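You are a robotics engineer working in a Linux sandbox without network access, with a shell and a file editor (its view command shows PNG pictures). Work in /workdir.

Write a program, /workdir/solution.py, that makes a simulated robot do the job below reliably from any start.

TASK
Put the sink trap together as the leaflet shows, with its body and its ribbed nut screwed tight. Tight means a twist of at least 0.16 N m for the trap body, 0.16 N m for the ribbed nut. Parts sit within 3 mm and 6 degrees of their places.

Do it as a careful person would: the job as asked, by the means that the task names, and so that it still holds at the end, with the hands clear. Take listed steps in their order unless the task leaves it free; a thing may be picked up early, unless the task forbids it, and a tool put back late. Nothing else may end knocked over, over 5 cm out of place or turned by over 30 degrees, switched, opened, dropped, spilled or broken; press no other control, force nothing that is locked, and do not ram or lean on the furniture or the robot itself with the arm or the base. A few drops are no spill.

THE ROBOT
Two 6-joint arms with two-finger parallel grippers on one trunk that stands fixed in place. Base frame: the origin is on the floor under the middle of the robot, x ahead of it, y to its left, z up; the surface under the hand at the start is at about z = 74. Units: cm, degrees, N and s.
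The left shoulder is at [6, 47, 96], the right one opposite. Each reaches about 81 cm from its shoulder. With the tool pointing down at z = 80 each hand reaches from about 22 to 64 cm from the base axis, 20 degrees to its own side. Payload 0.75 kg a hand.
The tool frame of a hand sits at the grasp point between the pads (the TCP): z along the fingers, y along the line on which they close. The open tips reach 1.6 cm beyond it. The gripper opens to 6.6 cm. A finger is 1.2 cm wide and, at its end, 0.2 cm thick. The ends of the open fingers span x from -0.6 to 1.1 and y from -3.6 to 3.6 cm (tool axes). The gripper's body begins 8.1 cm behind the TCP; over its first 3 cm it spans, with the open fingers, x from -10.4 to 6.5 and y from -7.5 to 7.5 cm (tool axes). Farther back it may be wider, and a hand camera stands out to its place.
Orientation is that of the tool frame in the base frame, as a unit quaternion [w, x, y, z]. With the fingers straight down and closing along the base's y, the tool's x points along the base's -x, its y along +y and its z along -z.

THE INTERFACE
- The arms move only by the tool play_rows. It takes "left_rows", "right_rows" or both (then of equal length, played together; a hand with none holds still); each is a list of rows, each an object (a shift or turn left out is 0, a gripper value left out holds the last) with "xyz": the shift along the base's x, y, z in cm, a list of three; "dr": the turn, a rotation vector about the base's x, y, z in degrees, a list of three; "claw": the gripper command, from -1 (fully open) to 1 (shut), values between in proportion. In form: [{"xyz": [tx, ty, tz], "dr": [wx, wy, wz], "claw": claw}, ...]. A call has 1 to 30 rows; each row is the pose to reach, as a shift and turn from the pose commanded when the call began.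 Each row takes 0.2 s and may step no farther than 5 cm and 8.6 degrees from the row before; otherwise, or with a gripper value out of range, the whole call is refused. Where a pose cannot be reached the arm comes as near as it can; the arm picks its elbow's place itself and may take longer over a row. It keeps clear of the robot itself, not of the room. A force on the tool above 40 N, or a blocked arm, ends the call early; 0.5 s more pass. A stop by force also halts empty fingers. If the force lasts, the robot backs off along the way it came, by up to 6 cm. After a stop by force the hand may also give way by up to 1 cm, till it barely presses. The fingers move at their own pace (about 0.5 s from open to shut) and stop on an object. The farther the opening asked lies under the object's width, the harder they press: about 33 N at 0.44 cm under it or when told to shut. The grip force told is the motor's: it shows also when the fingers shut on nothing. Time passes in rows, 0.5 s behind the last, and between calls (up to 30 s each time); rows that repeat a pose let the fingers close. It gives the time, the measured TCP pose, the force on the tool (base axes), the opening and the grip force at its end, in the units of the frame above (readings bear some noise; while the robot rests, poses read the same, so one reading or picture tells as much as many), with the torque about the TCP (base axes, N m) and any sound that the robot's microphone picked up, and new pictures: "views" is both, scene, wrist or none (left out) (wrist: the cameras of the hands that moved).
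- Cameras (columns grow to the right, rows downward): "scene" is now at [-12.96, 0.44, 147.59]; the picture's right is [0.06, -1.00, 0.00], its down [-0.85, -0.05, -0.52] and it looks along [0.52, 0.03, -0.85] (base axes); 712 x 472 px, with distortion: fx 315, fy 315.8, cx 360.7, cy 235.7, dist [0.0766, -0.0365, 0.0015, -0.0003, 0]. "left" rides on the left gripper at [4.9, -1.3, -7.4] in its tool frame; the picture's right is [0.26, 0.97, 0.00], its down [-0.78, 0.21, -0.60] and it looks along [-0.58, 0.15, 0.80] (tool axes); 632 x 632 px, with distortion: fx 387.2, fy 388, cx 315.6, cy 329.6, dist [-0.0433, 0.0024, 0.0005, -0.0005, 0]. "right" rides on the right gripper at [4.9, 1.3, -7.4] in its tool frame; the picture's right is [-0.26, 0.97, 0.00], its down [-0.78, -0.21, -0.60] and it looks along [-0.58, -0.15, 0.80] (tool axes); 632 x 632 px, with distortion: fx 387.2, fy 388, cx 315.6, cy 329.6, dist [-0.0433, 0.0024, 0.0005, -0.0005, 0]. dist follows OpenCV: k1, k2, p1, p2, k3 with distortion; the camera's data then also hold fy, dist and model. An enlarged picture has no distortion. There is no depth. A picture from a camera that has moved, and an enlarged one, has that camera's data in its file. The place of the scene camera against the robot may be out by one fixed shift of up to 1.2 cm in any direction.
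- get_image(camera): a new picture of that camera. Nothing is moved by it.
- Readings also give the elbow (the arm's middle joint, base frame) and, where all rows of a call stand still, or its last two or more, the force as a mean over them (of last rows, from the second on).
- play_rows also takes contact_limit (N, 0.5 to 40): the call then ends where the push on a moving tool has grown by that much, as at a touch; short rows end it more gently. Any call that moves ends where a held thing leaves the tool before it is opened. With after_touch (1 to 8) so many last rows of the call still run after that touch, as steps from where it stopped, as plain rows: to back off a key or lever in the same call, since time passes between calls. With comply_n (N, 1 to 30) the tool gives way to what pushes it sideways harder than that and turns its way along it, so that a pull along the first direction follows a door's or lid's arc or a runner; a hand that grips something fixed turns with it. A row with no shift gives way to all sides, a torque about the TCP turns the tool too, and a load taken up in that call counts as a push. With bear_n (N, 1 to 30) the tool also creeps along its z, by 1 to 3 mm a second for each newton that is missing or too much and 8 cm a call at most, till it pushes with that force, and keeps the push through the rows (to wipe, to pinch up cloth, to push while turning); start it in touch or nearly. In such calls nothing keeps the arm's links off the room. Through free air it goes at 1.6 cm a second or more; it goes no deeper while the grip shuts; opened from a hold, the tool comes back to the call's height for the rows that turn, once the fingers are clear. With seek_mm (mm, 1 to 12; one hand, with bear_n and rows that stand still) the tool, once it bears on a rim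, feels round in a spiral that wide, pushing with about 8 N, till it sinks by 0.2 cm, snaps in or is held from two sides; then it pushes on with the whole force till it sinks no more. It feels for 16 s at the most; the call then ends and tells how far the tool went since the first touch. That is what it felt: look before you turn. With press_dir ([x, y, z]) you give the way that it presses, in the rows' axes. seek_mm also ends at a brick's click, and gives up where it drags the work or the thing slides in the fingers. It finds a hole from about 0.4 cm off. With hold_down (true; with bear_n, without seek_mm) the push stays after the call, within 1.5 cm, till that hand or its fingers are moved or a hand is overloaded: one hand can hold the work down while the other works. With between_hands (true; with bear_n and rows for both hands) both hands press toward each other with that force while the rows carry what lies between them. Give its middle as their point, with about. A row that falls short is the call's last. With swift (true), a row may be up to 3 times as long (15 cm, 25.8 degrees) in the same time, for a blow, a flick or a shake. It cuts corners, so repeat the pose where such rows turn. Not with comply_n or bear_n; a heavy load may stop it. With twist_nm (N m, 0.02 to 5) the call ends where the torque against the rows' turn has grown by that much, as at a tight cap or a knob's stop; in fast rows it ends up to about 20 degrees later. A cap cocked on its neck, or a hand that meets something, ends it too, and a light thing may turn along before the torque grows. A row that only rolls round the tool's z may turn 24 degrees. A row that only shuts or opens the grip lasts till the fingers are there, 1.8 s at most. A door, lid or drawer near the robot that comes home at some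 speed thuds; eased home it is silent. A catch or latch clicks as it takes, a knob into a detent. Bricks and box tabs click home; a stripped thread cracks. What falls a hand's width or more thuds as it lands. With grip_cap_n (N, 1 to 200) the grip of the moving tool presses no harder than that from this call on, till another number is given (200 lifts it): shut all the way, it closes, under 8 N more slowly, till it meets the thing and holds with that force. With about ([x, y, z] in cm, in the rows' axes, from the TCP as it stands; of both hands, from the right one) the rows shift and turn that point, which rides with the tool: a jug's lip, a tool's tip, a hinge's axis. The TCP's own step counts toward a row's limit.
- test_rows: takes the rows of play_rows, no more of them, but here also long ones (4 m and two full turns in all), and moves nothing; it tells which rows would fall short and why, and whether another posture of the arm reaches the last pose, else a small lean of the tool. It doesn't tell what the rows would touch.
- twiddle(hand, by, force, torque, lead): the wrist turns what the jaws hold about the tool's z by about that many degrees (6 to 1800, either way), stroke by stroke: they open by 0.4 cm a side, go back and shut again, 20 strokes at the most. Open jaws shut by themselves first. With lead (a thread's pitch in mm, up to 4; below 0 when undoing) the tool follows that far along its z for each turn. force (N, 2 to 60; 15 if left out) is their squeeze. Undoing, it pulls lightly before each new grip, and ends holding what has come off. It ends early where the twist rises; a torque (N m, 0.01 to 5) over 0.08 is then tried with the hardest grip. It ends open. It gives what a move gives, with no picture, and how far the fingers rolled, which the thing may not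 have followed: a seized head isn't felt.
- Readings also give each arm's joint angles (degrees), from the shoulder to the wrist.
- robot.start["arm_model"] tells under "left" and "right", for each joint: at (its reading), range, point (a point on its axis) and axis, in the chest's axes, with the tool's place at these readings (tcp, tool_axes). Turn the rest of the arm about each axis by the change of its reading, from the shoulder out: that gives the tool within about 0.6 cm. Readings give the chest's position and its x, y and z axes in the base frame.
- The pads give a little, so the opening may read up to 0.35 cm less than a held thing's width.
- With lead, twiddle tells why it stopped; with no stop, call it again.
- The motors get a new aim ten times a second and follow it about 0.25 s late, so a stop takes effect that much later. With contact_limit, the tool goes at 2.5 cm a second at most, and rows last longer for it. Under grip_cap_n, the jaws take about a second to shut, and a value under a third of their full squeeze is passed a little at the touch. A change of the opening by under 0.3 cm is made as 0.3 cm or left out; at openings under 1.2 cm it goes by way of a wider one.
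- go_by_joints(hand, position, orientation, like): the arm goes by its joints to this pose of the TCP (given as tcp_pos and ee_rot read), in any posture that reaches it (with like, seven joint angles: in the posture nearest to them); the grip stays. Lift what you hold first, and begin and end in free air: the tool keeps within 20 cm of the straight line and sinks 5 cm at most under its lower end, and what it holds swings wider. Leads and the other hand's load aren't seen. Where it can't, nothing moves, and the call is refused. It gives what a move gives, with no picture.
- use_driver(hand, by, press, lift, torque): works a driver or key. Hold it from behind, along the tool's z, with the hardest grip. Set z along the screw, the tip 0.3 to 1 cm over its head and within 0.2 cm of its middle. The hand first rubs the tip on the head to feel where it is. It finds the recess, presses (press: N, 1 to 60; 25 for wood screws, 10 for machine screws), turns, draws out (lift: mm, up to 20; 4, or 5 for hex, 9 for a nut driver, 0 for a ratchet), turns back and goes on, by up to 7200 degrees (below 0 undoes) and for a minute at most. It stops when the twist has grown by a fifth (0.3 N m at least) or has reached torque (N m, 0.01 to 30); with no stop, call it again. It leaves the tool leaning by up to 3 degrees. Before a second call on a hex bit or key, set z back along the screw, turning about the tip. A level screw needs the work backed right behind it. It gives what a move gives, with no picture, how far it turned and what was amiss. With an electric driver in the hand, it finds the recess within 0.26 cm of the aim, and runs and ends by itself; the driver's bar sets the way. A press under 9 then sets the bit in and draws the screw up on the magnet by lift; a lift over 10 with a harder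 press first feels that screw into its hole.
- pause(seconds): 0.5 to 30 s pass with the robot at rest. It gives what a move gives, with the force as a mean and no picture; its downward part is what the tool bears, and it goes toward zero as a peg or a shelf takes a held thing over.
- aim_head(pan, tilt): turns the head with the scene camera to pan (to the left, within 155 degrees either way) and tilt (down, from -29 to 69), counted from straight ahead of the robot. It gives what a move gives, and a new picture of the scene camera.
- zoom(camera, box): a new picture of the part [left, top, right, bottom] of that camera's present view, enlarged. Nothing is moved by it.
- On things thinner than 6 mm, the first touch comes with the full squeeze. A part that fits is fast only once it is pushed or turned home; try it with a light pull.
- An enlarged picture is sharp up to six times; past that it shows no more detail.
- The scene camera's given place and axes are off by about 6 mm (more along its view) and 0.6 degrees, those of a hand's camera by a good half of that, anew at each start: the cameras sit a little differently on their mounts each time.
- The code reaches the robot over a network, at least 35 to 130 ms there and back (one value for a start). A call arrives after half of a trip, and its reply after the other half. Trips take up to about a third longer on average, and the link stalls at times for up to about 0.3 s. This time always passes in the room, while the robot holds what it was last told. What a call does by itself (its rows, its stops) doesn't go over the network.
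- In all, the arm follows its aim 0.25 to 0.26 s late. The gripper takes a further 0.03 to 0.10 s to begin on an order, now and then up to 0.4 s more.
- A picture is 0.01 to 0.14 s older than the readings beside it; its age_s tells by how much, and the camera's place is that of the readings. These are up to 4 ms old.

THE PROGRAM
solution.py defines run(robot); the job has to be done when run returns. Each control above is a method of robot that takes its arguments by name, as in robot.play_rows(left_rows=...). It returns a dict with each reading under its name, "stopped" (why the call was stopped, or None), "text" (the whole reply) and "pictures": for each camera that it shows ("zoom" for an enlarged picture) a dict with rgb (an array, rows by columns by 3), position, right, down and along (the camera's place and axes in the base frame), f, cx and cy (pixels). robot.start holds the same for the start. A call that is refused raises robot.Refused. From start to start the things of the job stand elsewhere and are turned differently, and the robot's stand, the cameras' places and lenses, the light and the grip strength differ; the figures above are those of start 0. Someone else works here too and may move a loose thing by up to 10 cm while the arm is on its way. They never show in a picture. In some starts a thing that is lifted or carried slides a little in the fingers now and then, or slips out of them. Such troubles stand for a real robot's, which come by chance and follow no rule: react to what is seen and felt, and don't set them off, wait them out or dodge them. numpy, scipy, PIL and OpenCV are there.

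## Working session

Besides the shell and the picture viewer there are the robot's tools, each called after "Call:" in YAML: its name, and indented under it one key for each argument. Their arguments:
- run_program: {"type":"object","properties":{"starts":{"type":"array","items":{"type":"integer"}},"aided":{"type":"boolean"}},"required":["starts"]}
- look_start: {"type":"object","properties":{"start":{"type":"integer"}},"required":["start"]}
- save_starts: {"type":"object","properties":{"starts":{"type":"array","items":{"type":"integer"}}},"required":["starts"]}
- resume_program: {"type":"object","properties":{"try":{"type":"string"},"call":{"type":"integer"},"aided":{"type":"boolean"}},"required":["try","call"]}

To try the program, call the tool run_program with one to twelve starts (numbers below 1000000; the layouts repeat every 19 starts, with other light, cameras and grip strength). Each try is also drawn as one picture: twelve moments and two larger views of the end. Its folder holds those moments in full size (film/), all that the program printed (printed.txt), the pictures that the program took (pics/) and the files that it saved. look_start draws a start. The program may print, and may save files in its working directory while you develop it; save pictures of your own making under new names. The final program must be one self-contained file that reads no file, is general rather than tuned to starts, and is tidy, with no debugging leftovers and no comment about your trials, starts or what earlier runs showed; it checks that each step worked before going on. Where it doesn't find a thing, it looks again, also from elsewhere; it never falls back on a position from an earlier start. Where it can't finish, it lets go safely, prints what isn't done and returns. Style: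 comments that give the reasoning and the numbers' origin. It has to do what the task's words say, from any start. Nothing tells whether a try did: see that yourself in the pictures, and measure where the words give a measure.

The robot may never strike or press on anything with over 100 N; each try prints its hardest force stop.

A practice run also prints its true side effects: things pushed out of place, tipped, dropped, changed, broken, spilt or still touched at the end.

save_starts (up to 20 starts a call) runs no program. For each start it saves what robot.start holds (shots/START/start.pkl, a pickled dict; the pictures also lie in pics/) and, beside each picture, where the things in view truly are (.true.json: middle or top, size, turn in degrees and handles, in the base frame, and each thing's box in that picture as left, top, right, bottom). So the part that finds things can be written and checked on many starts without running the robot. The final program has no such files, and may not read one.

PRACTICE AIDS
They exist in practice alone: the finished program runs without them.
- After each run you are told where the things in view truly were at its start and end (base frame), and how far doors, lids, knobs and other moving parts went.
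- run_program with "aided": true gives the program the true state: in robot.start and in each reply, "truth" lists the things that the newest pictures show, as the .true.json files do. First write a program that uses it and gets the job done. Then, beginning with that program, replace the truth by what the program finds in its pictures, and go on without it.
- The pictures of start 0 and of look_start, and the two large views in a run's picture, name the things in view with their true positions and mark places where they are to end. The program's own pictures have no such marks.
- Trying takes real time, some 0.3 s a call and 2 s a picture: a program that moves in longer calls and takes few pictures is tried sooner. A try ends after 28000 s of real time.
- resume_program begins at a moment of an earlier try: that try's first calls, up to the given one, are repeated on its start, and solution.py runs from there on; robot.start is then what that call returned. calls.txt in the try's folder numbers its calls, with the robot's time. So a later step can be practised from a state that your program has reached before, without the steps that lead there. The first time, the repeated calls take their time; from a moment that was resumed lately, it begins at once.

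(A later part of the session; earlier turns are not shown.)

```bash
cd /workdir && cat src/d_belief.py src/e_arm.py
```

```text
# ------------------------------------------------------------------------------------------
# Knowing: one Kalman filter holds the errors of the arms and cameras and the parts' poses.
# ------------------------------------------------------------------------------------------
class Belief:
    """The joint covariance of items that have six numbers each and can be nudged."""

    def __init__(self):
        self.items = []
        self.cov = np.zeros((0, 0))

    def add(self, item, spread):
        item.slot = slice(len(self.cov), len(self.cov) + 6)
        self.items.append(item)
        self.cov = np.pad(self.cov, (0, 6))
        self.loosen(item, spread)
        return item

    def loosen(self, item, spread, hinge=None):
        """Add doubt; that of a frame's turn is about the hinge, a point in its carrier's frame."""
        root = np.diag(spread * np.ones(6))
        if hinge is not None:
            root[:3, 3:] = np.radians(np.cross(root[3:, 3:], apply(item.local, item.pivot) - hinge)).T
        self.cov[item.slot, item.slot] += root @ root.T

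    def forget(self, item, spread, hinge=None):
        self.cov[item.slot] = self.cov[:, item.slot] = 0
        self.loosen(item, spread, hinge)

    def nudge(self, change):
        for item in self.items:
            item.nudge(change[item.slot])


class Angles:
    """One number for each joint of an arm."""

    def __init__(self, value=0.0):
        self.value = np.full(6, value)

    def nudge(self, change):
        self.value = self.value + change


class Frame:
    """A pose in the base frame or, with a carrier, in that arm's tool frame.  Its six numbers
    are a shift along these axes and a turn about the pivot."""

    def __init__(self, local, pivot=(0, 0, 0), carrier=None):
        self.local, self.pivot, self.carrier = local, pivot, carrier

    @property
    def pose(self):
        return self.carrier.pose @ self.local if self.carrier else self.local

    def nudge(self, change):
        self.local = about(apply(self.local, self.pivot), change[3:], change[:3]) @ self.local

    def slope(self, point, size):
        """How a point that rides on this frame shifts and turns with each number of the belief."""
        result = self.carrier.slope(point, size) if self.carrier else np.zeros((6, size))
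        axes = self.carrier.pose[:3, :3] if self.carrier else np.eye(3)
        lever = point - apply(self.pose, self.pivot)
        result[:, self.slot] = np.block([[axes, np.radians(np.cross(axes.T, lever)).T],
                                         [np.zeros((3, 3)), axes]])
        return result


class Camera(Frame):
    """The pose that comes with a picture is only the first guess: its error changes with the
    wrist's roll, while the joint angles and a learnt mount give the pose to 0.2 mm."""

    def __init__(self, name, picture, carrier=None):
        self.name, self.wide = name, View(picture)
        super().__init__(inverse(carrier.pose) @ self.wide.pose if carrier else self.wide.pose, carrier=carrier)


class Part(Frame):
    def __init__(self, shape, members=None, carrier=None):
        super().__init__(np.eye(4), shape.middle, carrier)
        self.shape, self.members = shape, members or [(shape, np.eye(4))]
        self.found = False          # whether its pose is known at all
        self.fitted = False         # whether it is in its place in the trap
        self.holder = None          # the arm that holds it

    def thing(self):
        return Thing(self.members, self.pose)


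# ------------------------------------------------------------------------------------------
# Moving.  The joints are waist, shoulder, elbow, forearm roll, wrist pitch and tool roll.
# ------------------------------------------------------------------------------------------
UPPER_ARM, FOREARM, HAND, CRANK = 30.59, 30.0, 19.97, 11.23     # from the robot's arm_model
# Inside the joints' ranges, and clear of the stretched elbow and the straight wrist.
LOWEST = np.array([-170, -95, 24, -168, 12, -172])
HIGHEST = np.array([170, 66, 170, 168, 120, 172])
MIRRORED = np.array([1, 0, 0, 1, 0, 1])     # the left arm reads these joints the other way round


class Arm:
    """One arm.  Its poses and angles are the true ones as far as they are known, not the read."""

    def __init__(self, robot, side, belief):
        self.robot, self.side, self.belief = robot, side, belief
        self.sign = 1 if side == "left" else -1
        self.shoulder = np.array(robot.start["chest position"]) + [6, 47 * self.sign, 0]
        self.offset = belief.add(Angles(), [1.0, 1.5, 1.5, 2.5, 2.5, 2.5])      # true less read
        self.note(robot.start)
        self.command = self.read.copy()     # the angles that the robot is commanding
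        self.slack = 0.1                    # the waist's friction as a shift of the tool; it is learnt
        self.trace = []
        self.load = None                    # the part that it holds
        self.parked = False
        self.other = self.reply = self.stopped = None

    def note(self, reply):
        def reading(name):
            return reply[f"{self.side}_{name}"]
        w, x, y, z = reading("ee_rot")
        axes = Rotation.from_quat([x, y, z, w]).as_matrix()
        # The angles and the quaternion are rounded to 0.1 degree and the place to 0.1 mm;
        # together they give the angles several times finer.
        told = np.array(reading("joint angles"))[[0, 1, 3, 4, 5, 6]] * np.where(MIRRORED, -self.sign, 1)
        tool, weights = self.tool(told), np.array([[8.0]] * 3 + [[1.0]] * 3)
        miss = np.r_[reading("tcp_pos") - tool[:3, 3], turn_of(axes @ tool[:3, :3].T)]
        slope = self.jacobian(told, tool[:3, 3]) * weights
        self.read = told + np.linalg.solve(slope.T @ slope + np.eye(6), slope.T @ (miss * weights[:, 0]))
        self.read_pose = self.tool(self.read)
        self.force = np.array(reply.get(f"{self.side}_mean force", reading("force")), float)
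        self.torque = np.array(reading("torque"), float)
        self.width = reading("gripper_width")

    def chain(self, angles):
        """The tool's pose, and each joint's axis and a point on it."""
        waist = yaw(angles[0])
        fore = waist @ pitch(angles[1] + angles[2])
        rolled = fore @ yaw(angles[3])
        tool = rolled @ pitch(angles[4]) @ yaw(angles[5])
        elbow = self.shoulder + UPPER_ARM * (waist @ pitch(angles[1] + CRANK))[:, 2]
        wrist = elbow + FOREARM * fore[:, 2]
        return (pose(wrist + HAND * tool[:, 2], tool),
                np.array([UP, waist[:, 1], waist[:, 1], fore[:, 2], rolled[:, 1], tool[:, 2]]),
                np.array([self.shoulder, self.shoulder, elbow, wrist, wrist, wrist]))

    def tool(self, angles):
        return self.chain(angles)[0]

    def solve(self, tool):
        """The angles for a pose of the tool, elbow up; out of reach, those of the stretched arm."""
        to_wrist = tool[:3, 3] - HAND * tool[:3, 2] - self.shoulder
        bend = np.arccos(min((to_wrist @ to_wrist - UPPER_ARM ** 2 - FOREARM ** 2)
                             / (2 * UPPER_ARM * FOREARM), 1.0))
        waist = bearing(to_wrist)
        shoulder = np.degrees(np.arctan2(length(to_wrist[:2]), to_wrist[2]) - np.arctan2(
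            FOREARM * np.sin(bend), UPPER_ARM + FOREARM * np.cos(bend))) - CRANK
        elbow = np.degrees(bend) + CRANK
        rest = (yaw(waist) @ pitch(shoulder + elbow)).T @ tool[:3, :3]
        return np.r_[waist, shoulder, elbow, np.degrees([np.arctan2(rest[1, 2], rest[0, 2]),
                                                         np.arccos(np.clip(rest[2, 2], -1, 1)),
                                                         np.arctan2(rest[2, 1], -rest[2, 0])])]

    def freedom(self, angles):
        """How many degrees the angles are from the nearest limit."""
        read = angles - self.offset.value
        return min((read - LOWEST).min(), (HIGHEST - read).min())

    @property
    def angles(self):
        return self.read + self.offset.value

    @property
    def pose(self):
        return self.tool(self.angles)

    def jacobian(self, angles, point):
        _, axes, origins = self.chain(angles)
        return np.r_[np.radians(np.cross(axes, point - origins)).T, axes.T]

    def slope(self, point, size):
        result = np.zeros((6, size))
        result[:, self.offset.slot] = self.jacobian(self.angles, point)
        return result

    def call(self, control, **arguments):
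        self.reply = control(**arguments)
        self.stopped = self.reply.get("stopped")
        self.note(self.reply)
        self.other.note(self.reply)

    def play(self, rows, **options):
        self.call(self.robot.play_rows, **{f"{self.side}_rows": rows}, **options)
        if self.stopped:
            self.settle()

    def send(self, commands, **options):
        """Command a list of angles, in rows that the robot takes.  False if it stopped early."""
        before, chain = self.read, [self.command]
        for command in commands:
            step = inverse(self.tool(chain[-1])) @ self.tool(command)
            count = int(max(length(step[:3, 3]) / 4.5, length(turn_of(step[:3, :3])) / 8)) + 1
            chain += list(np.linspace(chain[-1], command, count + 1)[1:])
        self.command = chain[-1]
        for first in range(0, len(chain) - 1, 30):
            start, *poses = [self.tool(command) for command in chain[first:first + 31]]
            self.play([{"xyz": (at[:3, 3] - start[:3, 3]).tolist(),
                        "dr": turn_of(at[:3, :3] @ start[:3, :3].T).tolist()} for at in poses], **options)
            if self.stopped:
                break
        # The offsets change a little with posture.
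        self.belief.loosen(self.offset, 0.01 * np.sqrt(np.abs(self.read - before)[:3].sum()))
        return not self.stopped

    def settle(self):
        """Rows count from a commanded pose that the robot doesn't tell at the start or after a
        stop.  This sets it outright, to what holds the arm where it is."""
        self.command, stopped = self.read + self.lead(self.read, 0), self.stopped
        tool = self.tool(self.command)
        self.call(self.robot.go_by_joints, hand=self.side, position=tool[:3, 3].tolist(),
                  orientation=np.roll(Rotation.from_matrix(tool[:3, :3]).as_quat(), 1).tolist())
        self.stopped = stopped

    def lead(self, angles, ways):
        """By how much the command has to lie beyond joints that turn these ways (-1 to 1).  The
        sag and the friction were measured by coming to many postures from both sides."""
        reach = length((self.chain(angles)[2][3] - self.shoulder)[:2])
        sideways = np.prod(np.sin(np.radians(angles[3:5])))
        sag = np.array([0, 0.03 * reach, 0.33, -0.38 * sideways, 0.06, 0])
        return np.array([0.18, 0.27 + 0.019 * reach, 0.36, 0.18, 0.3, 0.2]) * ways - sag

    def follow(self, path, sinking=False, **options):
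        """Go through a list of angles.  The command leads each moving joint by its friction, so
        that the joint itself keeps to the path.  In the end the lead is taken back, or the joint
        would creep on; with sinking, the joints that will lower the tool keep theirs."""
        goals = np.array(path) - self.offset.value
        ways = np.clip(np.diff(np.r_[[self.read], goals], axis=0) / 0.03, -1, 1)
        ways[-1] = np.clip((goals[-1] - np.r_[[self.read], goals][-4:][0]) / 0.03, -1, 1)
        kept = ways[-1] * sinking * (np.abs(self.sinking(path[-1])) > 0.1)
        commands = [goal + self.lead(goal, way) for goal, way in zip(goals, ways)]
        done = self.send(commands + commands[-1:] + [goals[-1] + self.lead(goals[-1], kept)], **options)
        if done and np.abs(self.read - goals[-1]).max() > 2.5:      # it is held up, or out of reach
            self.settle()
            self.stopped, done = "it fell short", False
        return done

    def sinking(self, angles):
        """How the joints turn for each cm that the tool sinks."""
        return self.solve(pose(-UP) @ self.tool(angles)) - angles

    def run_up(self, tool):
        """The end of a path that arrives with the joints already turning as they do in sinking."""
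        end = self.solve(tool)
        back = np.clip(5 * self.sinking(end), -0.6, 0.6)
        return [end - back * share for share in (1, 1, 0.67, 0.33, 0)]

    def shift(self, steps, **options):
        """Rows that only shift: they scatter by 0.3 mm, rows that also turn by three times that."""
        self.command = self.solve(pose(steps[-1]) @ self.tool(self.command))
        self.play([{"xyz": [float(x) for x in step]} for step in steps], **options)

    def as_read(self, step):
        """The shift that has to be commanded for a true one."""
        change = np.linalg.solve(self.jacobian(self.angles, self.pose[:3, 3]), np.r_[step, 0, 0, 0])
        return (self.jacobian(self.read, self.read_pose[:3, 3]) @ change)[:3]

    def behind(self):
        """How far the tool stays above where its command would sink it in free air.  Each cm of
        that is a push of about 10 N, and it is far steadier than the force reading."""
        ways = np.sign(self.sinking(self.angles))
        return self.read_pose[2, 3] - self.tool(self.command - self.lead(self.read, ways))[2, 3]

    def glide(self, goal, point=(0, 0, 0), within=0.03, longest=1.0, give=0.45):
        """Sink in steps till a point of the tool frame is at goal, steering sideways on the way.
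        Returns False if the tool stays behind its command by give (cm), which means that it bears."""
        for _ in range(30):
            here = apply(self.pose, point)
            miss = goal - here
            if miss[2] > -0.08:
                break
            outward = heading(self.angles[0])
            across = np.cross(UP, outward)
            sideways = miss @ across * (abs(miss @ across) > within)
            step = 0.7 * (miss @ outward) * outward + sideways * across
            step[2] = min(max(miss[2], -np.clip(-0.4 * miss[2], 0.25, longest)) + 0.7 * self.behind(), -0.12)
            # The waist rests amid its friction; a brief extra shift takes it to the edge and over.
            nudge = across * np.sign(sideways) * self.slack
            step = self.as_read(step)
            self.shift([0.5 * step + nudge, step + nudge, step + nudge, step])
            overshoot = ((apply(self.pose, point) - here) @ across - sideways) * np.sign(sideways)
            self.slack = float(np.clip(self.slack - 0.25 * overshoot, 0.03, 0.25))
            self.trace.append((miss, step, self.behind(), self.force))
            if self.stopped or self.behind() > give:
                return False
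        return True

    def sidestep(self, goal, point):
        """Shift on the level till a point of the tool frame is at goal, or just past it."""
        way = unit((goal - apply(self.pose, point)) * [1, 1, 0])
        for _ in range(6):
            miss = (goal - apply(self.pose, point)) @ way
            if miss < 0.04:
                break
            step, nudge = self.as_read(0.8 * miss * way), self.slack * way
            self.shift([0.5 * step + nudge, step + nudge, step + nudge, step])

    def by_joints(self, start, end):
        """A path that turns all joints evenly, starting and ending gently."""
        far = length(self.tool(end)[:3, 3] - self.tool(start)[:3, 3])
        count = int(max(far / 2.2, np.abs(end - start).max() / 4.5)) + 2
        return [start + (end - start) * (1 - np.cos(np.pi * i / count)) / 2 for i in range(1, count + 1)]

    def straight(self, start, end, step=0.8):
        """A path on which the tool goes in a straight line between two poses."""
        shift, vector = end[:3, 3] - start[:3, 3], turn_of(end[:3, :3] @ start[:3, :3].T)
        count = int(max(length(shift) / step, length(vector) / 4)) + 1
        return [self.solve(about(start[:3, 3], vector * i / count, shift * i / count) @ start)
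                for i in range(1, count + 1)]

    def open_to(self, width, **options):
        self.play([{"claw": float(np.clip(1 - 2 * width / WIDEST, -1, 1))}] * 3, **options)
```

```bash
cd /workdir && cat src/f_world.py src/g_plan.py
```

```text
# ------------------------------------------------------------------------------------------
# The workplace: where things are, from the pictures.
# ------------------------------------------------------------------------------------------
TABLE, BOARD, BOARD_SIZE = 74.0, 74.8, np.array([32.0, 86.0])       # the board is 8 mm thick
BARS = 0.8                      # the rings lie on two bars each, this high
# The parts' tints less the board's, and how far they stray with the light and the view.
WHITE, BLACK = (0.05, 0.35, -0.02), (-0.85, 0.25, -0.02)
TINTS = {BOWL: WHITE, BASKET: (-0.7, 0.07, 0.23), SEAL: BLACK, BODY: (0.25, 0.35, -0.02),
         PIPE: (-0.15, 0.27, -0.02), WASHER: (-0.4, 1.15, -0.16), NUT: WHITE, SOCKET: WHITE,
         GRID: (-0.3, 0.37, -0.02), STOPPER: BLACK}
TINT_SPREAD = np.array([0.4, 0.25, 0.1])


def attitudes(shape):
    """The ways in which a part can rest on a flat top, each with whether its bearing matters."""
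    ways = [(np.eye(3), shape is BODY)]
    if shape in (BOWL, NUT, SOCKET, GRID):
        ways.append((pitch(180), False))
    if shape is BODY:       # on its side it rolls by 11 degrees either way, till the outlet bears
        ways += [(turn([90 * way, 0, 0]) @ yaw(-11 * way), True) for way in (1, -1)]
    elif shape not in (SEAL, WASHER, GRID):     # a tapered one lies with its axis off the level
        ways.append((pitch(90 - {BASKET: 3, SOCKET: 11, STOPPER: -19}.get(shape, 0)), True))
    return ways


def resting(shape, axes, middle, level=BOARD):
    """The pose of a part with these axes, its middle over a place and its lowest point on a level."""
    place = np.r_[middle[:2], 0] - axes @ shape.middle
    return pose([*place[:2], level - (shape.skin @ axes[2]).min()], axes)


def tint_misfit(tint, expected):
    return float(np.square((tint - expected) / TINT_SPREAD).sum())


class World:
    def __init__(self, robot):
        self.robot, self.belief = robot, Belief()
        self.arms = [Arm(robot, side, self.belief) for side in ("left", "right")]
        for arm, other in zip(self.arms, self.arms[::-1]):
            arm.other = other
            # The task gives the mounts' errors: some 3 mm and 0.3 degrees.
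            arm.camera = self.belief.add(Camera(arm.side, robot.start["pictures"][arm.side], arm),
                                         [0.3, 0.3, 0.4, 0.3, 0.3, 0.3])
            arm.fingers = self.belief.add(Part(FINGERS[1], fingers_at(WIDEST), arm), 0.0)
        picture = robot.aim_head(pan=0, tilt=50)["pictures"]["scene"]
        self.scene = self.belief.add(Camera("scene", picture), [1.0, 1.0, 1.0, 0.7, 0.7, 0.7])
        self.parts = {shape: self.belief.add(Part(shape), 0.0) for shape in PARTS}
        self.board = None       # its near right and far left corners
        self.rests = []         # points on the bars that the rings lie on

    def picture(self, camera, points=None):
        """A new view from a camera: all of it, or enlarged round some points."""
        wide = camera.wide
        if points is None:
            view = View(self.robot.get_image(camera=camera.name)["pictures"][camera.name])
        else:
            wide.pose = camera.pose
            pixels, size = wide.project(points), np.array([wide.width, wide.height])
            low, high = np.clip(pixels.min(0), 0, size), np.clip(pixels.max(0), 0, size)
            half = size * np.clip(((high - low) / size).max(), 1 / 6, 1) / 2
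            middle = np.clip((low + high) / 2, half, size - half)
            frame = np.r_[middle - half, middle + half].astype(int).tolist()
            view = View(self.robot.zoom(camera=camera.name, box=frame)["pictures"]["zoom"])
        view.camera, view.pose = camera, camera.pose
        return view

    def in_the_way(self, camera, part):
        """All that may hide a part from a camera."""
        things = [other.thing() for other in self.parts.values() if other.found and other is not part]
        for arm in self.arms:
            if part is not arm.fingers:
                things.append(Thing(fingers_at(arm.width), arm.pose))
            if camera is not arm.camera:
                things.append(Thing([(PALM, np.eye(4))], arm.pose))
        return things

    def doubt(self, camera, part):
        """How the part's pose against the camera hangs on the belief, its covariance, and what
        the edges' noise doesn't cover: the models' sizes tell the distance to 0.5 % only."""
        middle, size = apply(part.pose, part.pivot), len(self.belief.cov)
        slope, sight = part.slope(middle, size) - camera.slope(middle, size), middle - camera.pose[:3, 3]
        floor = np.diag(np.square([0.01] * 3 + [0.3] * 3))
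        floor[:3, :3] += 0.005 ** 2 * np.outer(sight, sight)
        return slope, slope @ self.belief.cov @ slope.T, floor

    def measure(self, view, part):
        """Look for a part in a view near where it is believed to be, and learn from the fit.
        Returns whether it is there, or None where too little of it would show to tell."""
        view.pose, thing = view.camera.pose, part.thing()
        others = self.in_the_way(view.camera, part)
        if thing.outline(view, others)[3].sum() < 6:
            return None
        _, doubt, floor = self.doubt(view.camera, part)
        locate(view, thing, others, 2.5 * doubt + 9 * floor)
        # A true fit has 50 to 90 % of its outline on edges, the bare board gives under 20 %.
        return thing.match > 0.4 and thing.seen > 5 and self.learn(view, part, thing)

    def learn(self, view, part, thing):
        """The filter's update by a fit, unless that lies too far from what was expected."""
        normal, pull = thing.evidence
        normal = normal + 1e-6 * np.eye(6)
        fit, total = inverse(view.pose) @ thing.pose, np.zeros(len(self.belief.cov))
        for _ in range(3):      # the first errors are several degrees, so the update is iterated
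            view.pose = view.camera.pose
            slope, doubt, floor = self.doubt(view.camera, part)
            evidence = pull + normal @ (part.thing().motion_to(view.pose @ fit) + slope @ total)
            blend = np.linalg.inv(np.eye(6) + normal @ (doubt + floor))
            surprise = np.linalg.solve(normal, evidence) @ blend @ evidence
            if surprise > 40 and not total.any():       # chance gives some 6, hardly ever 25
                return False
            gain = self.belief.cov @ slope.T @ blend
            self.belief.nudge(gain @ evidence - total)
            total = gain @ evidence
        cov = self.belief.cov - gain @ normal @ slope @ self.belief.cov
        self.belief.cov = (cov + cov.T) / 2
        return True

    def find_board(self):
        """The board is the rectangle of its size that is bluest inside its rim against outside."""
        view = self.picture(self.scene)
        ground = np.stack(np.meshgrid(np.arange(10, 90, 0.5), np.arange(-70, 70, 0.5), [BOARD],
                                      indexing="ij"), -1)[:, :, 0]
        pixels = view.project(ground.reshape(-1, 3)).reshape(*ground.shape[:2], 2).astype(np.float32)
        colour = np.log(cv2.remap(view.rgb, pixels, None, cv2.INTER_LINEAR) + 10.0)
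        sizes = [(2 * BOARD_SIZE[::-1] + more).astype(int) for more in (-7, 1, 9)]      # bands of 2 cm
        sums = [cv2.boxFilter(colour[..., 2] - colour[..., 0], -1, size.tolist(), normalize=False)
                for size in sizes]
        inside, outside = np.diff(sums, axis=0) / np.diff(np.prod(sizes, axis=1))[:, None, None]
        best = np.unravel_index(np.argmax(inside - outside), inside.shape)
        if (inside - outside)[best] < 0.1:      # the board gives about 0.3
            raise Trouble("the board isn't to be seen")
        self.board = ground[best][:2] + np.outer([-0.5, 0.5], BOARD_SIZE)

    def level(self, points, margin=0.0):
        """The height of what lies under some points: the board, taken wider by margin, or the table."""
        over = np.all((points[..., :2] > self.board[0] - margin) & (points[..., :2] < self.board[1] + margin), -1)
        return np.where(over, BOARD, TABLE)

    def places(self, step, margin):
        """Points step apart all over the board and a margin round it."""
        xs, ys = (np.linspace(low - margin, high + margin, int((high - low + 2 * margin) / step) + 2)
                  for low, high in self.board.T)
        return np.array([(x, y, BOARD) for x in xs for y in ys])

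    def tiles(self):
        """Four enlarged views that cover the board, and overlap by more than any part's size."""
        x, y = self.board.mean(0)
        return [self.picture(self.scene, np.array([(x + dx, y + along + dy, z) for dy in (-17, 17)
                                                   for dx, z in ((-21, TABLE), (21, TABLE + 6))]))
                for along in (-33, -11, 11, 33)]

    def trap(self):
        return [part for part in self.parts.values() if part.fitted]

    def candidates(self, views, part):
        """The likeliest poses of a part, or of the trap so far, anywhere on or near the board."""
        shape, members, ways = part.shape, part.members, attitudes(part.shape)
        if part.fitted:
            members = [(other.shape, inverse(part.pose) @ other.pose) for other in self.trap()]
            ways = [(np.eye(3), self.parts[BODY].fitted)]
        ways = [yaw(angle) @ axes for axes, matters in ways for angle in range(0, 360, 15 if matters else 360)]
        # An outline keeps its form over a sixth of the distance from the camera.
        step = min(length(view.place - [*self.board.mean(0), BOARD]) for view in views) / 6
        rough = []
        for place in self.places(step, 2):
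            view = min(views, key=lambda view: view.off_middle(place))
            for axes in ways if view.off_middle(place) < 1 else ():
                start = resting(shape, axes, place, BOARD + BARS / 2 * (shape in RINGS))
                thing = Thing(members, start)
                for merit, move in slide_search(view, thing, (), 0.6 * step, grain=0.17):
                    moved = view.on_level(view.project(apply(move, thing.middle)), thing.middle[2])[0]
                    rough.append((merit, Thing(members, pose(moved - thing.middle) @ start), view))
        board = {view: view.tint(self.places(2, -1)) for view in views}

        def merit_of(match, thing, view):
            return match - 0.1 * tint_misfit(view.tint(thing.face(view)) - board[view], TINTS[shape])
        rough = sorted(rough, key=lambda entry: -entry[0])[:80]
        for _, thing, _ in sorted(rough, key=lambda entry: -merit_of(*entry))[:14]:
            view, start = min(views, key=lambda view: view.off_middle(thing.middle)), thing.pose
            settle(view, thing, (), start, np.diag(np.square(self.spread(part, start))),
                   reaches=(0.5, 0.3, 0.2, 0.12, 0.07, 0.05))
            if thing.seen > 8:
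                yield merit_of(thing.match, thing, view), part, thing, view

    def spread(self, part, at):
        """How well a part's pose is known from its resting on something alone."""
        low = apply(at, part.shape.skin)
        low = low[low[:, 2] < low[:, 2].min() + 1]
        # The scene camera may be out by 1.5 cm, and a part that is over the board's edge tips.
        if (self.level(low, -1.0) < BOARD).any():
            return 3, 3, 0.5, 10, 10, 10
        if part.shape in RINGS:         # it may be on its bars or beside them
            return 3, 3, 0.4, 3, 3, 1
        return (3, 3, 0.02, 0.1, 0.1, 10) if abs(at[2, 2]) > 0.99 else (3, 3, 0.1, 3, 3, 10)

    def search(self, views):
        """Find the parts that aren't known.  The best fits come first, and what they hide or
        stand on is no longer open to the others."""
        missing = [part for part in self.parts.values() if not part.found]
        fits = [fit for part in missing if not part.carrier for fit in self.candidates(views, part)]
        for merit, part, thing, view in sorted(fits, key=lambda fit: -fit[0]):
            if part.found or merit < 0.33:
                continue
            others = self.in_the_way(view.camera, part)
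            if (len(thing.face(view, others)) > 0.6 * len(thing.face(view))
                    and all(gap(other.members, other.pose, skin(thing.members, thing.pose)) > -0.4
                            for other in others)):
                spread = self.spread(part, thing.pose)
                part.local = thing.pose
                if spread[3] < 1:
                    part.local = resting(part.shape, upright(thing.pose)[:3, :3], thing.middle)
                self.belief.forget(part, spread)
                part.found = self.learn(view, part, thing)
        for part in self.trap():
            part.found = self.parts[BOWL].found


# ------------------------------------------------------------------------------------------
# Planning: grips and routes that keep clear of everything.
# ------------------------------------------------------------------------------------------
PINCH = np.array([0.35, 0.0, 1.15])     # the middle of the fingertips, in the tool frame
# Where each part is gripped: its width there and the height on its axis.
GRIPS = {BOWL: (5.8, 3.0), BASKET: (1.0, 6.0), SEAL: (0.34, 0.4), BODY: (3.94, 6.9), PIPE: (3.2, 5.0),
         WASHER: (0.31, 0.48), NUT: (4.92, 1.3), SOCKET: (5.44, 3.5), GRID: (6.0, 1.6), STOPPER: (1.8, 2.6)}
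# The rubber rings squash and slide out of a grip across them, so they are pinched by the wall,
# at this radius, with the fingertips level with their underside.
WALLS = {SEAL: 2.73, WASHER: 1.8}


def grip_pose(shape, side, slant, wall=1):
    """The tool in a part's frame, slant degrees off its axis, with the fingers closing across it."""
    axes = yaw(side) @ pitch(-slant) @ DOWN
    return pose(GRIPS[shape][1] * UP + wall * WALLS.get(shape, 0) * axes[:, 1] - axes @ PINCH, axes)


def opening(shape):
    return min(GRIPS[shape][0] + (1.0 if shape in WALLS else 1.6), WIDEST)


def hand(width):
    return fingers_at(width) + [(PALM, np.eye(4))]


def skin(members, at):
    return np.concatenate([apply(at @ place, shape.skin) for shape, place in members])


def gap(members, at, points):
    """From some shapes at a pose to the nearest of some points (9 cm if it is farther)."""
    local, least = apply(inverse(at), points), 9.0
    for shape, place in members:
        near = local[np.square(local - apply(place, shape.centre)).sum(1) < (shape.size + 3) ** 2]
        for solid in shape.solids if len(near) else ():
            least = min(least, solid.distance(apply(inverse(place @ solid.frame), near)).min())
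    return least


class Room:
    """All that an arm has to keep clear of, as things stand."""

    def __init__(self, world, arm, leave_out=()):
        self.arm, self.other = arm, arm.other
        parts = [part for part in world.parts.values() if part.found and part.holder is not arm
                 and part not in leave_out]
        links = self.other.chain(self.other.angles)[2]
        rods = np.r_[np.linspace(links[1], links[2], 12), np.linspace(links[2], links[3], 12)]
        self.points = np.concatenate(
            [skin(part.members, part.pose) for part in parts] + world.rests
            + [skin(hand(self.other.width), self.other.pose)]
            + [rods + 4 * way for way in np.r_[np.eye(3), -np.eye(3)]])
        # The leaflet leans back by 30 degrees from 2 cm behind the board; the wall is 17 cm to the
        # right of the board; the robot's own deck and its arms' bases are at the near side.
        (_, right), (far, _) = world.board
        self.furniture = [Block([(far + 1.5 + x + 0.45 * z, y, TABLE + z) for x in (0, 50)
                                 for y in (-90, 90) for z in (0, 30)]),
                          box((-50, 150), (right - 60, right - 16), (0, 200)),
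                          box((-50, 17.5), (-90, 90), (0, 83.5)),
                          box((-10, 16), (37, 57), (0, 100)), box((-10, 16), (-57, -37), (0, 100))]

    def clearance(self, tool, width, load=()):
        """The least gap round the hand and its load.  The fingertips and the load may come down
        to the board, so their height counts 1 cm more."""
        palm, rest = skin([(PALM, np.eye(4))], tool), skin(fingers_at(width) + list(load), tool)
        return min(palm[:, 2].min() - BOARD, rest[:, 2].min() - BOARD + 1,
                   gap(hand(width) + list(load), tool, self.points),
                   *[piece.distance(np.r_[palm[::3], rest[::3]]).min() for piece in self.furniture])

    def cost(self, tool):
        """How awkward a pose is for the arm: near a limit, or with the forearm rolled, which
        brings more joints and their friction into a fine move."""
        angles = self.arm.solve(tool)
        freedom = self.arm.freedom(angles)
        return np.inf if freedom < 0 else 4 * max(0, 1 - freedom / 12) ** 2 + (angles[3] / 60) ** 2

    def best(self, choices, width, judge=None):
        """Of some (cost, tool pose, ...) the cheapest, once the arm and the clearance are counted."""
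        best = (np.inf, None)
        for cost, tool, *rest in sorted([(c[0] + self.cost(c[1]), *c[1:]) for c in choices], key=lambda c: c[0]):
            if cost >= best[0]:
                break
            raised = pose(4 * UP) @ tool
            room = min(self.clearance(tool, width), self.clearance(raised, width))
            if room > 0.4 and self.cost(raised) < np.inf:
                cost += 4 * max(0, 1.3 - room) + 0.3 * max(0, 2.5 - room) + (judge(tool) if judge else 0)
                best = min(best, (cost, tool, *rest), key=lambda entry: entry[0])
        return best

    def route(self, goal, width, load):
        """A path by the joints to some angles, raised by the shoulder just where it has to be."""
        arm, raising = self.arm, np.array([0, -1.0, 0, 0, 0, 0])
        path = np.array([arm.angles] + arm.by_joints(arm.angles, goal))

        def room(angles):
            return self.clearance(arm.tool(angles), width, load)
        places = np.array([arm.tool(angles)[:3, 3] for angles in path])
        gone = np.r_[0, np.cumsum(np.linalg.norm(np.diff(places, axis=0), axis=1)
                                  + 0.2 * np.abs(np.diff(path[:, 3:], axis=0)).max(1))]
        # 2 cm of room covers the corners that the joints cut; the two ends may have less.
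        wanted = np.minimum(2.0, np.minimum(room(path[0]) + 0.4 * gone,
                                            room(path[-1]) + 0.4 * (gone[-1] - gone)) - 0.05)
        lifts = np.zeros(len(path))
        while True:
            smooth = (lifts - 1.2 * np.abs(gone[:, None] - gone)).max(1)
            tight = [i for i in range(len(path)) if room(path[i] + smooth[i] * raising) < wanted[i]]
            if not tight:
                break
            lifts[tight] = smooth[tight] + 2
            if lifts.max() > 40:
                return None
        corners = [path[0], *(path + smooth[:, None] * raising), path[-1]]
        return [step for a, b in zip(corners, corners[1:])
                for step in np.linspace(a, b, int(abs(b[1] - a[1]) / 3) + 2)[1:]
                ] if smooth.any() else list(path[1:])
```

```bash
cd /workdir && cat src/h_hands.py pc.py rec.py
```

```text
# ------------------------------------------------------------------------------------------
# Handling: looking, picking up and putting down.
# ------------------------------------------------------------------------------------------
def load_of(arm):
    return [(arm.load.shape, arm.load.local)] if arm.load else []


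def corners_of(part, margin=1.0):
    points = apply(part.pose, part.shape.skin)
    low, high = points.min(0) - margin, points.max(0) + margin
    return np.array([(x, y, z) for x in (low[0], high[0]) for y in (low[1], high[1]) for z in (low[2], high[2])])


class Hands(World):
    def go(self, arm, tool, sinking=False):
        """Take the tool to a pose by a clear route."""
        end = arm.run_up(tool) if sinking else [arm.solve(tool)]
        path = Room(self, arm).route(end[0], arm.width, load_of(arm))
        if path is None and not arm.other.parked:
            self.park(arm.other)
            return self.go(arm, tool, sinking)
        if path is None:
            raise Trouble("no clear way for the arm")
        arm.parked = False
        if not arm.follow(path + end[1:], sinking):
            raise Trouble(f"the arm was stopped: {arm.stopped}")

    def park(self, arm):
        """Out of the scene camera's sight of the board."""
        if not arm.parked:
            self.go(arm, pose([30, 36 * arm.sign, 105], DOWN))
            arm.parked = True

    def look(self, cameras, parts, points=None, least=0.5):
        """Measure some parts in an enlarged picture from each camera; returns those that were seen."""
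        points = np.concatenate([corners_of(part) for part in parts]) if points is None else points
        views = [self.picture(camera, points) for camera in cameras]
        return {part for view in views for part in parts if self.measure(view, part, least)}

    def look_round(self, camera):
        """Measure the parts that a camera's whole picture shows, the nearest first."""
        view = self.picture(camera)
        parts = [part for part in self.parts.values() if part.found
                 and view.shows(view.project(apply(part.pose, part.pivot)), 25)[0]]
        parts.sort(key=lambda part: length(apply(part.pose, part.pivot) - view.place))
        return view, {part: self.measure(view, part) for part in parts}

    def calibrate(self, arm):
        """The arm's offsets and its camera's mount are learnt from safely above the parts."""
        (near, right), (far, left) = self.board
        for number, (x, y, z, side, slant) in enumerate(((12, 20, 95, -35, 15), (14, 6, 93, -55, 30),
                                                         (16, 26, 92, 20, 5))):
            tool = pose([near + x, (left + right) / 2 + y * arm.sign, z],
                        yaw(side * arm.sign) @ pitch(-slant) @ DOWN)
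            if arm.freedom(arm.solve(tool)) > 3:
                self.go(arm, tool)
                view, _ = self.look_round(arm.camera)
                if number == 0:
                    self.measure(view, arm.fingers)
        self.park(arm)

    def observe_from(self, arm, point):
        """Put an idle hand's camera where it sees a point from the side."""
        room, choices = Room(self, arm), []
        towards = bearing(point - arm.shoulder)
        # The point is to show 10 degrees under the picture's middle, below the fingers.
        sight = arm.camera.local[:3, :3] @ unit([0, 0.18, 1])
        for side, slant, distance in itertools.product((-45, -30, -15, 0, 15, 30, 45), (20, 30, 40), (25, 30)):
            axes = yaw(towards + side) @ pitch(-slant) @ DOWN
            tool = pose(point - axes @ (sight * distance + arm.camera.local[:3, 3]), axes)
            look = bearing(axes @ sight) - bearing(arm.other.pose[:3, 2] + arm.other.pose[:3, 0] * -0.6)
            choices.append((abs(abs(wrap(look)) - 90) / 30 + abs(slant - 40) / 20 + (distance - 25) / 10, tool))
        choices = [choice for choice in choices if room.cost(choice[1]) < np.inf
                   and room.clearance(choice[1], arm.width) > 2.5]
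        if choices:
            self.go(arm, min(choices, key=lambda choice: choice[0] + 0.3 * room.cost(choice[1]))[1])
        return bool(choices)

    def lower(self, arm, tool, point=PINCH, **options):
        """Come down on a pose of the tool from above, with a point of the tool on its mark."""
        return arm.glide(apply(tool, point), point, **options)

    def rise(self, arm, height):
        arm.follow(arm.straight(arm.pose, pose(height * UP) @ arm.pose))

    def pick(self, part, arm, grip):
        shape = part.shape
        arm.open_to(opening(shape))
        top = apply(part.pose, shape.skin)[:, 2].max()
        above = top + 2.0 - apply(part.pose @ grip, PINCH)[2]
        for height in (above + 2, above - 0.7):
            self.go(arm, pose(height * UP) @ part.pose @ grip, sinking=True)
            if not self.look([arm.camera], [part]):
                raise Trouble(f"the {shape.name} isn't where it was")
        tool = part.pose @ grip
        self.lower(arm, tool, within=0.06)
        if length(apply(arm.pose, PINCH) - apply(tool, PINCH)) > 0.45:
            raise Trouble(f"the hand met something at the {shape.name}")
        self.close(part, arm)

    def close(self, part, arm):
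        arm.open_to(0.0)
        # The fingers centre the part, and a ring's far side tips up by some 5 degrees.
        local = inverse(arm.pose) @ part.pose
        aside = apply(local, GRIPS[part.shape][1] * UP)[1]
        local[1, 3] += np.sign(aside) * WALLS.get(part.shape, 0) - aside
        spread = [0.15, 0.05, 0.15, 1.5, 2.5, 1.5]
        if part.shape in WALLS:
            local, spread = about(PINCH, [-5 * np.sign(aside), 0, 0]) @ local, [0.15, 0.05, 0.1, 4, 3, 3]
        part.local, part.carrier, part.holder, arm.load = local, arm, arm, part
        self.belief.forget(part, spread, PINCH)

    def release(self, arm, support=None, spread=(0.1, 0.1, 0.02, 0.1, 0.1, 1.0), at=None):
        part = arm.load
        at = part.pose if at is None else at
        arm.open_to(opening(part.shape))
        part.local = inverse(support.pose) @ at if support else at
        part.carrier, part.holder, arm.load = support, None, None
        self.belief.forget(part, spread)
def plan(W,part,target,slants=(-30,-15,0,15,25,35,45),liked=28):
    best=(np.inf,); sh=part.shape
    for arm in W.arms:
        room=Room(W,arm,[part])
        for slant in slants:
          for wall in ((1,-1) if sh in WALLS else (1,)):
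            c1=room.best([(abs(slant-liked)/20,part.pose@grip_pose(sh,s,slant,wall),s) for s in range(0,360,15)],opening(sh))
            if c1[0]>=best[0]: continue
            c2=Room(W,arm,[p for p in W.parts.values() if p.fitted or p is part]).best([(0,target@grip_pose(sh,s,slant,wall),s) for s in range(0,360,15)],opening(sh))
            if c1[0]+c2[0]<best[0]: best=(c1[0]+c2[0],arm,grip_pose(sh,c1[2],slant,wall),target@pose(axes=yaw(c2[2]-c1[2])),slant,c1[2],c2[2],wall)
    LOG('plan',part.shape.name,best[0],best[1].side,best[4:]); return best[1:4]
def run(robot):
    robot=Rec(robot)
    try: probe(robot)
    finally: robot.save()
def upright(at): return about(at[:3,3],swing(at[:3,2],UP))@at
def carry(W,arm,target,height):
    part=arm.load; W.go(arm,pose(height*UP)@target@inverse(part.local),sinking=True)

def tr(W,name):
    t=W.robot.truth[name]; return name,t['centre'],t['tilt'],t['yaw'],t['foot_top_z']
def snap(W,cam,pts,name=None):
    v=W.picture(cam,pts); cv2.imwrite('m%03d.jpg'%W.robot.n,v.rgb[...,::-1]); return v
def refind(W,part):
    part.carrier=part.holder=None; part.local=truepose(W.robot.truth[part.shape.name]); W.belief.forget(part,[.1,.1,.02,.1,.1,.1])
    for a in W.arms:
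        if a.load is part: a.load=None

def hooked(W,arm,support,top,tube,inner,tilt=8,over=.15):
    """tool pose + far point (tool frame) + pull direction"""
    ring=arm.load; out=heading(bearing(apply(support.pose,top*UP)-arm.shoulder)); ac=np.cross(UP,out)
    near=apply(inverse(ring.local),PINCH)*[1,1,0]; near=unit(near)
    way=ac*np.sign(ac@(ring.want[:3,:3]@near))
    axes=turn(-tilt*np.cross(UP,way))@yaw(bearing(way)-bearing(near))
    far=apply(ring.local,-inner*near)
    T=pose(axes=axes)@inverse(ring.local)
    tips=skin(fingers_at(arm.width),T); C=apply(support.pose,top*UP)
    sh=C-tube*way-apply(T,far); sh[2]=C[2]+over-tips[:,2].min()
    return pose(sh)@T,far,way
def hook(W,arm,support,top,tube,inner,pull=.08,side=0,tilt=8):
    ring=arm.load
    T,far,way=hooked(W,arm,support,top,tube,inner,tilt); W.go(arm,pose(2*UP-.3*way)@T,sinking=True)
    if arm.other.parked: W.observe_from(arm.other,apply(support.pose,top*UP))
    pts=apply(support.pose,[(x,y,top+z) for x in(-3.5,3.5) for y in(-3.5,3.5) for z in(-5,3)])
    W.look([arm.camera,arm.other.camera],[ring,support],pts)
    T,far,way=hooked(W,arm,support,top,tube,inner,tilt); T=pose(side*np.cross(UP,way))@T
    arm.follow(arm.run_up(pose(1.3*UP-.3*way)@T),sinking=True)
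    arm.glide(apply(T,far)-.3*way+.05*UP,far,within=.08)
    arm.sidestep(apply(T,far)+pull*way,far)
    W.look([arm.camera,arm.other.camera],[ring,support],pts)
    rel=apply(ring.pose,inverse(ring.local)[:3,:3]@far+inverse(ring.local)[:3,3])-apply(support.pose,top*UP)
    LOG('hooked: far edge along',rel@way+tube,'side',rel@np.cross(UP,way),'z',rel[2],'lean',lean(ring.pose),tr(W,ring.shape.name),tr(W,support.shape.name))
    W.release(arm,support); snap(W,arm.other.camera,pts); W.rise(arm,3); snap(W,arm.other.camera,pts); snap(W,arm.camera,pts)
    LOG(tr(W,ring.shape.name),tr(W,support.shape.name))

def plan_lying(W,part,target):
    best=(np.inf,); sh=part.shape; up=part.pose[2,:3]; s0=bearing(up)
    for arm in W.arms:
        room=Room(W,arm,[part]); room2=Room(W,arm,[p for p in W.parts.values() if p.fitted or p is part])
        for slant in (25,35,45,55,65,75,90):
          for sg in (1,-1):
            ch=[(abs(slant-45)/20+abs(d)/15,part.pose@grip_pose(sh,s0+d+(0 if sg<0 else 180),sg*slant),s0+d+(0 if sg<0 else 180)) for d in (0,-10,10,-20,20)]
            c1=room.best(ch,opening(sh))
            if c1[0]>=best[0]: continue
            c2=room2.best([(0,target@grip_pose(sh,s,sg*slant),s) for s in range(0,360,15)],opening(sh))
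            LOG(arm.side,sg*slant,c1[0],c2[0])
            if c1[0]+c2[0]<best[0]: best=(c1[0]+c2[0],arm,grip_pose(sh,c1[2],sg*slant),target@pose(axes=yaw(c2[2]-c1[2])),sg*slant,c1[2],c2[2])
    LOG('plan',part.shape.name,best[0],best[1].side,best[4:]); return best[1:4]
def aligned(part,support,want,z):
    """the part's pose on the support's axis at height z, keeping the planned spin"""
    A=turn(swing(want[:3,2],support.pose[:3,2]))@want[:3,:3]
    return pose(apply(support.pose,z*UP),A)
def insert(W,arm,support,top,seat,off=(0,0,0),hover=1.5,stop=None,give=.45):
    part=arm.load; T=lambda z: pose(off)@aligned(part,support,part.want,z)@inverse(part.local)
    W.go(arm,T(top+hover+.5),sinking=True)
    if arm.other.parked: W.observe_from(arm.other,apply(support.pose,top*UP))
    pts=np.r_[corners_of(part,.5),apply(support.pose,[(x,y,top-5) for x in(-3.3,3.3) for y in(-3.3,3.3)])]
    W.look([arm.camera,arm.other.camera],[part,support],pts)
    arm.follow(arm.run_up(T(top+hover)),sinking=True)
    pt=apply(part.local,[0,0,0]); arm.glide(apply(T(top+.25),pt),pt)
    W.look([arm.camera,arm.other.camera],[part,support],pts)
    rel=inverse(support.pose)@part.pose; LOG('before',part.pose[:3,3]-apply(support.pose,top*UP),'lean',lean(rel))
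    pt=apply(part.local,[0,0,0]); ok=arm.glide(apply(T(seat),pt),pt,give=give)
    W.look([arm.other.camera],[part,support],pts)
    rel=inverse(support.pose)@part.pose; LOG('after',ok,rel[:3,3],'lean',lean(rel),tr(W,part.shape.name),tr(W,support.shape.name),arm.force)
    return pts
def over(W,arm,part,roll,h=None):
    """vertical tool on the part's axis with the roll joint at this angle"""
    A=turn(swing(UP,part.pose[:3,2]))@DOWN; p=apply(part.pose,(h or GRIPS[part.shape][1])*UP)
    T=pose(p-A@[0,0,PINCH[2]],A); q=arm.solve(T); A=A@yaw(roll-q[5])
    return pose(p-A@[0,0,PINCH[2]],A)
def st(W,arm,*names):
    snap(W,arm.other.camera,W.pts); LOG('  q',arm.read,'p',arm.pose[:3,3],'F',arm.force,'T',arm.torque,arm.width,arm.stopped,'\n     ',*[tr(W,n) for n in names])
def tau(arm):
    J=arm.jacobian(arm.read,arm.read_pose[:3,3]); J[:3]*=180/np.pi/100
    return J.T@np.r_[arm.force,arm.torque]
def s2(W,arm,*names):
    W.picture(W.scene,W.pts) if 0 else None
    LOG('  q5 %.1f'%arm.read[5],'p',arm.pose[:3,3],'Fz',arm.force[2],'tz',arm.torque[2],'lag',arm.command-arm.read,arm.width,(arm.stopped or '')[:20],*[(W.robot.truth[n]['yaw'],W.robot.truth[n]['tilt'],W.robot.truth[n]['foot_top_z'][0],W.robot.truth[n]['centre'][:2] if n=='bowl' else '') for n in names])
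def press(arm,force):
    J=arm.jacobian(arm.angles,arm.pose[:3,3])
    return -force*np.degrees(J[2])/100*np.array([0,1/4.6,1/4.0,0,0,0])
def thread(W,arm,support,top,seat,names):
    part=arm.load
    T=lambda z: aligned(part,support,part.want,z)@inverse(part.local)
    W.go(arm,T(support.shape.height+2),sinking=True)
    if arm.other.parked: W.observe_from(arm.other,apply(support.pose,support.shape.height*UP))
    pts=np.r_[corners_of(part,.5),apply(support.pose,[(x,y,support.shape.height-6) for x in(-3.3,3.3) for y in(-3.3,3.3)])]
    W.look([arm.camera,arm.other.camera],[part,support],pts)
    for k in range(8):
        arm.follow(arm.run_up(T(top+1.3)),sinking=True)
        pt=part.local[:3,3]; arm.glide(apply(T(top+.25),pt),pt)
        W.look([arm.camera,arm.other.camera],[part,support],pts)
        A=yaw(arm.angles[0]); LOG('before',(part.pose[:3,3]-apply(support.pose,top*UP))@A,'lean',lean(inverse(support.pose)@part.pose))
        pt=part.local[:3,3]; ok=arm.glide(apply(T(top-.6),pt),pt,give=.3)
        W.belief.loosen(support,[.01,.01,0,.5,.5,0],support.local[:3,3])
        W.look([arm.other.camera],[part,support],pts)
        LOG('after',ok,(part.pose[:3,3]-apply(support.pose,top*UP))@A,*[tr(W,n) for n in names])
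        if ok: break
    ok=arm.glide(apply(T(seat),pt),pt,within=.1,give=.3); W.look([arm.other.camera],[part,support])
    LOG('deep',ok,(inverse(support.pose)@part.pose)[:3,3],*[tr(W,n) for n in names])
def screw(W,arm,part,width,N,strokes=6):
    bowl=W.parts[BOWL]
    for stroke in range(strokes):
        T=over(W,arm,part,-150); W.go(arm,pose(2.6*UP)@T)
        W.belief.loosen(bowl,[.15,.15,0,0,0,0])
        W.look([arm.camera,arm.other.camera],[part,W.parts[BODY]]); LOG('height',part.local[:3,3])
        T=over(W,arm,part,-150); arm.follow(arm.run_up(pose(2*UP)@T),sinking=True); W.lower(arm,T,[0,0,PINCH[2]])
        arm.open_to(0); s2(W,arm,*N)
        if abs(arm.width-width)>.2: break
        dq=press(arm,18); arm.send([arm.command+dq]*2); s2(W,arm,*N); q0=arm.read[5]
        for k in range(3):
            ok=arm.send([arm.command+[0,0,0,0,0,100]+.083*arm.sinking(arm.angles)]*2,twist_nm=.25); s2(W,arm,*N)
            if not ok: break
        snap(W,arm.other.camera,corners_of(part,3))
        if ok: arm.send([arm.command-dq]*2)
        arm.open_to(opening(part.shape)); s2(W,arm,*N)
        turned=arm.read[5]-q0; part.local=part.local@pose(-turned/360*.3*UP,yaw(-turned)); W.belief.loosen(part,[0.02,0.02,.1,.3,.3,8])
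        W.rise(arm,2.6)
        if not ok: break
# ---- dev only: recorder / replayer
import pickle, os, glob, io, time as _time
np.set_printoptions(precision=2,suppress=True,linewidth=220)
RESYNC=True
def LOG(*a): print(*a,file=open('out.txt','a'))
class Rec:
    def __init__(s,robot):
        s.r=robot; s.start=robot.start; s.Refused=robot.Refused; s.log=[]; s.truth={}; s.n=0; s.t=0; s.keep('start',{},robot.start)
    def keep(s,name,kw,r):
        c=dict(r); c['pictures']={k:{a:b for a,b in p.items() if a!='rgb'} for k,p in r.get('pictures',{}).items()}
        s.log.append((name,kw,c)); s.t=r.get('time_s',s.t)
        for t in r.get('truth') or []: s.truth[t['name'].split()[-1]]=dict(t,n=s.n)
    def __getattr__(s,name):
        def call(**kw):
            s.n+=1; r=getattr(s.r,name)(**kw); s.keep(name,kw,r); return r
        return call
    def save(s): pickle.dump(s.log,open('log.pkl','wb'))
def truepose(t):
    c=np.array(t['centre'])
    if not t['name'].endswith('body') or t['tilt']<45: return pose([c[0],c[1],t['foot_top_z'][0]])
    A=yaw(t['yaw'])@turn([90,0,0])@yaw(-11)
    return pose(c-A@[1.43,0,4],A)
def _named():
    d={k:v for k,v in globals().items() if isinstance(v,(Shape,type))}
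    d['F1'],d['F-1']=FINGERS[1],FINGERS[-1]; return d
def checkpoint(W,label,extra=None):
    """state for resume_program; ends with a pause so that its time stamps the call"""
    W.arms[0].call(W.robot.pause,seconds=0.5)
    ids={id(v):k for k,v in _named().items() if not isinstance(v,type) or v.__module__==World.__module__}; ids[id(W.robot)]='robot'
    class P(pickle.Pickler):
        def persistent_id(s,o): return ids.get(id(o))
        def reducer_override(s,o):
            if id(type(o)) in ids and not isinstance(o,type):
                d=dict(o.__dict__)
                if isinstance(o,View): d['_edges']={}; d['_layers']={}; d['rgb']=None
                if isinstance(o,Arm): d['reply']=None
                return object.__new__,(type(o),),d
            return NotImplemented
    r=W.robot; key='%.2f_%.2f_%.2f'%(r.t,*r.log[-1][2]['left_tcp_pos'][:2])
    os.makedirs('/workdir/states',exist_ok=True) if False else None
    P(open(f'state_{key}.pkl','wb')).dump((W,label,extra,r.truth,r.n)); LOG('== checkpoint',label,'t',r.t,'n',r.n)
def restore(robot):
    if not robot.start.get('time_s'): return None,None,None
    key='%.2f_%.2f_%.2f'%(robot.start['time_s'],*robot.start['left_tcp_pos'][:2]); fs=sorted(glob.glob(f'/workdir/runs/*/state_{key}.pkl'))
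    if not fs: fs=sorted(glob.glob('/workdir/runs/*/state_%.2f_*.pkl'%robot.start['time_s']))
    d=_named(); d['robot']=robot
    class U(pickle.Unpickler):
        def persistent_load(s,k): return d[k]
    W,label,extra,T,n=U(open(fs[-1],'rb')).load(); robot.truth={**T,**robot.truth}; robot.n=n
    for a in W.arms: a.note(robot.start)
    if RESYNC:
        for a in W.arms: a.settle()
    return W,label,extra
def draw(view,things,name):
    im=cv2.cvtColor(view.rgb,cv2.COLOR_RGB2BGR)
    for t,others in things:
        for u,v in t.outline(view,others)[1]: cv2.circle(im,(int(u*8),int(v*8)),6,(0,0,255),-1,16,3)
    cv2.imwrite(name,im)
_measure=World.measure
def _m(self,view,part,least=0.5):
    before=part.pose; ok=_measure(self,view,part,least); view.pose=view.camera.pose
    d=Thing(part.members,before).motion_to(part.pose)
    LOG('   m',self.robot.n,view.camera.name,part.shape.name,'+' if ok else '-','%.2f/%.0f'%(part.match,part.surprise),d[:3],'rot %.1f lean %.1f'%(length(d[3:]),lean(part.pose)),part.pose[:3,3])
    view.drawn=getattr(view,'drawn',[])+[part]
    if DRAW: draw(view,[(p.thing(),self.in_the_way(view.camera,p)) for p in view.drawn],'m%03d.jpg'%self.robot.n)
    return ok
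World.measure=_m; DRAW=True
_glide=Arm.glide
def _g(self,goal,point=(0,0,0),**k):
    self.trace=[]; ok=_glide(self,goal,point,**k); A=yaw(self.angles[0])
    LOG('   glide',self.robot.n,ok,*['%.0f,%.0f,%.0f(%.0f|%.0f)'%(*(100*m@A),100*b,F[2]) for m,s,b,F in self.trace],'END %.0f,%.0f,%.0f'%(*(100*(goal-apply(self.pose,point))@A),),'slack %.2f'%self.slack)
    return ok
Arm.glide=_g
def survey_truth(W):
    W.picture(W.scene); T=W.robot.truth; c=np.array(T['board']['centre'])
    W.board=np.array([c[:2]-[16,43],c[:2]+[16,43]])
    for s,p in W.parts.items():
        p.local=truepose(T[s.name]); p.found=True; W.belief.forget(p,[.1,.1,.02,.1,.1,.1] if s is not BODY else [.15]*3+[2]*3)
        if s in (SEAL,WASHER): W.rests.append(p.pose[:3,3]+[(x,y*.42*s.radius,-.1) for x in np.linspace(-1,1,9)*(s.radius+1) for y in(-1,1)])
```

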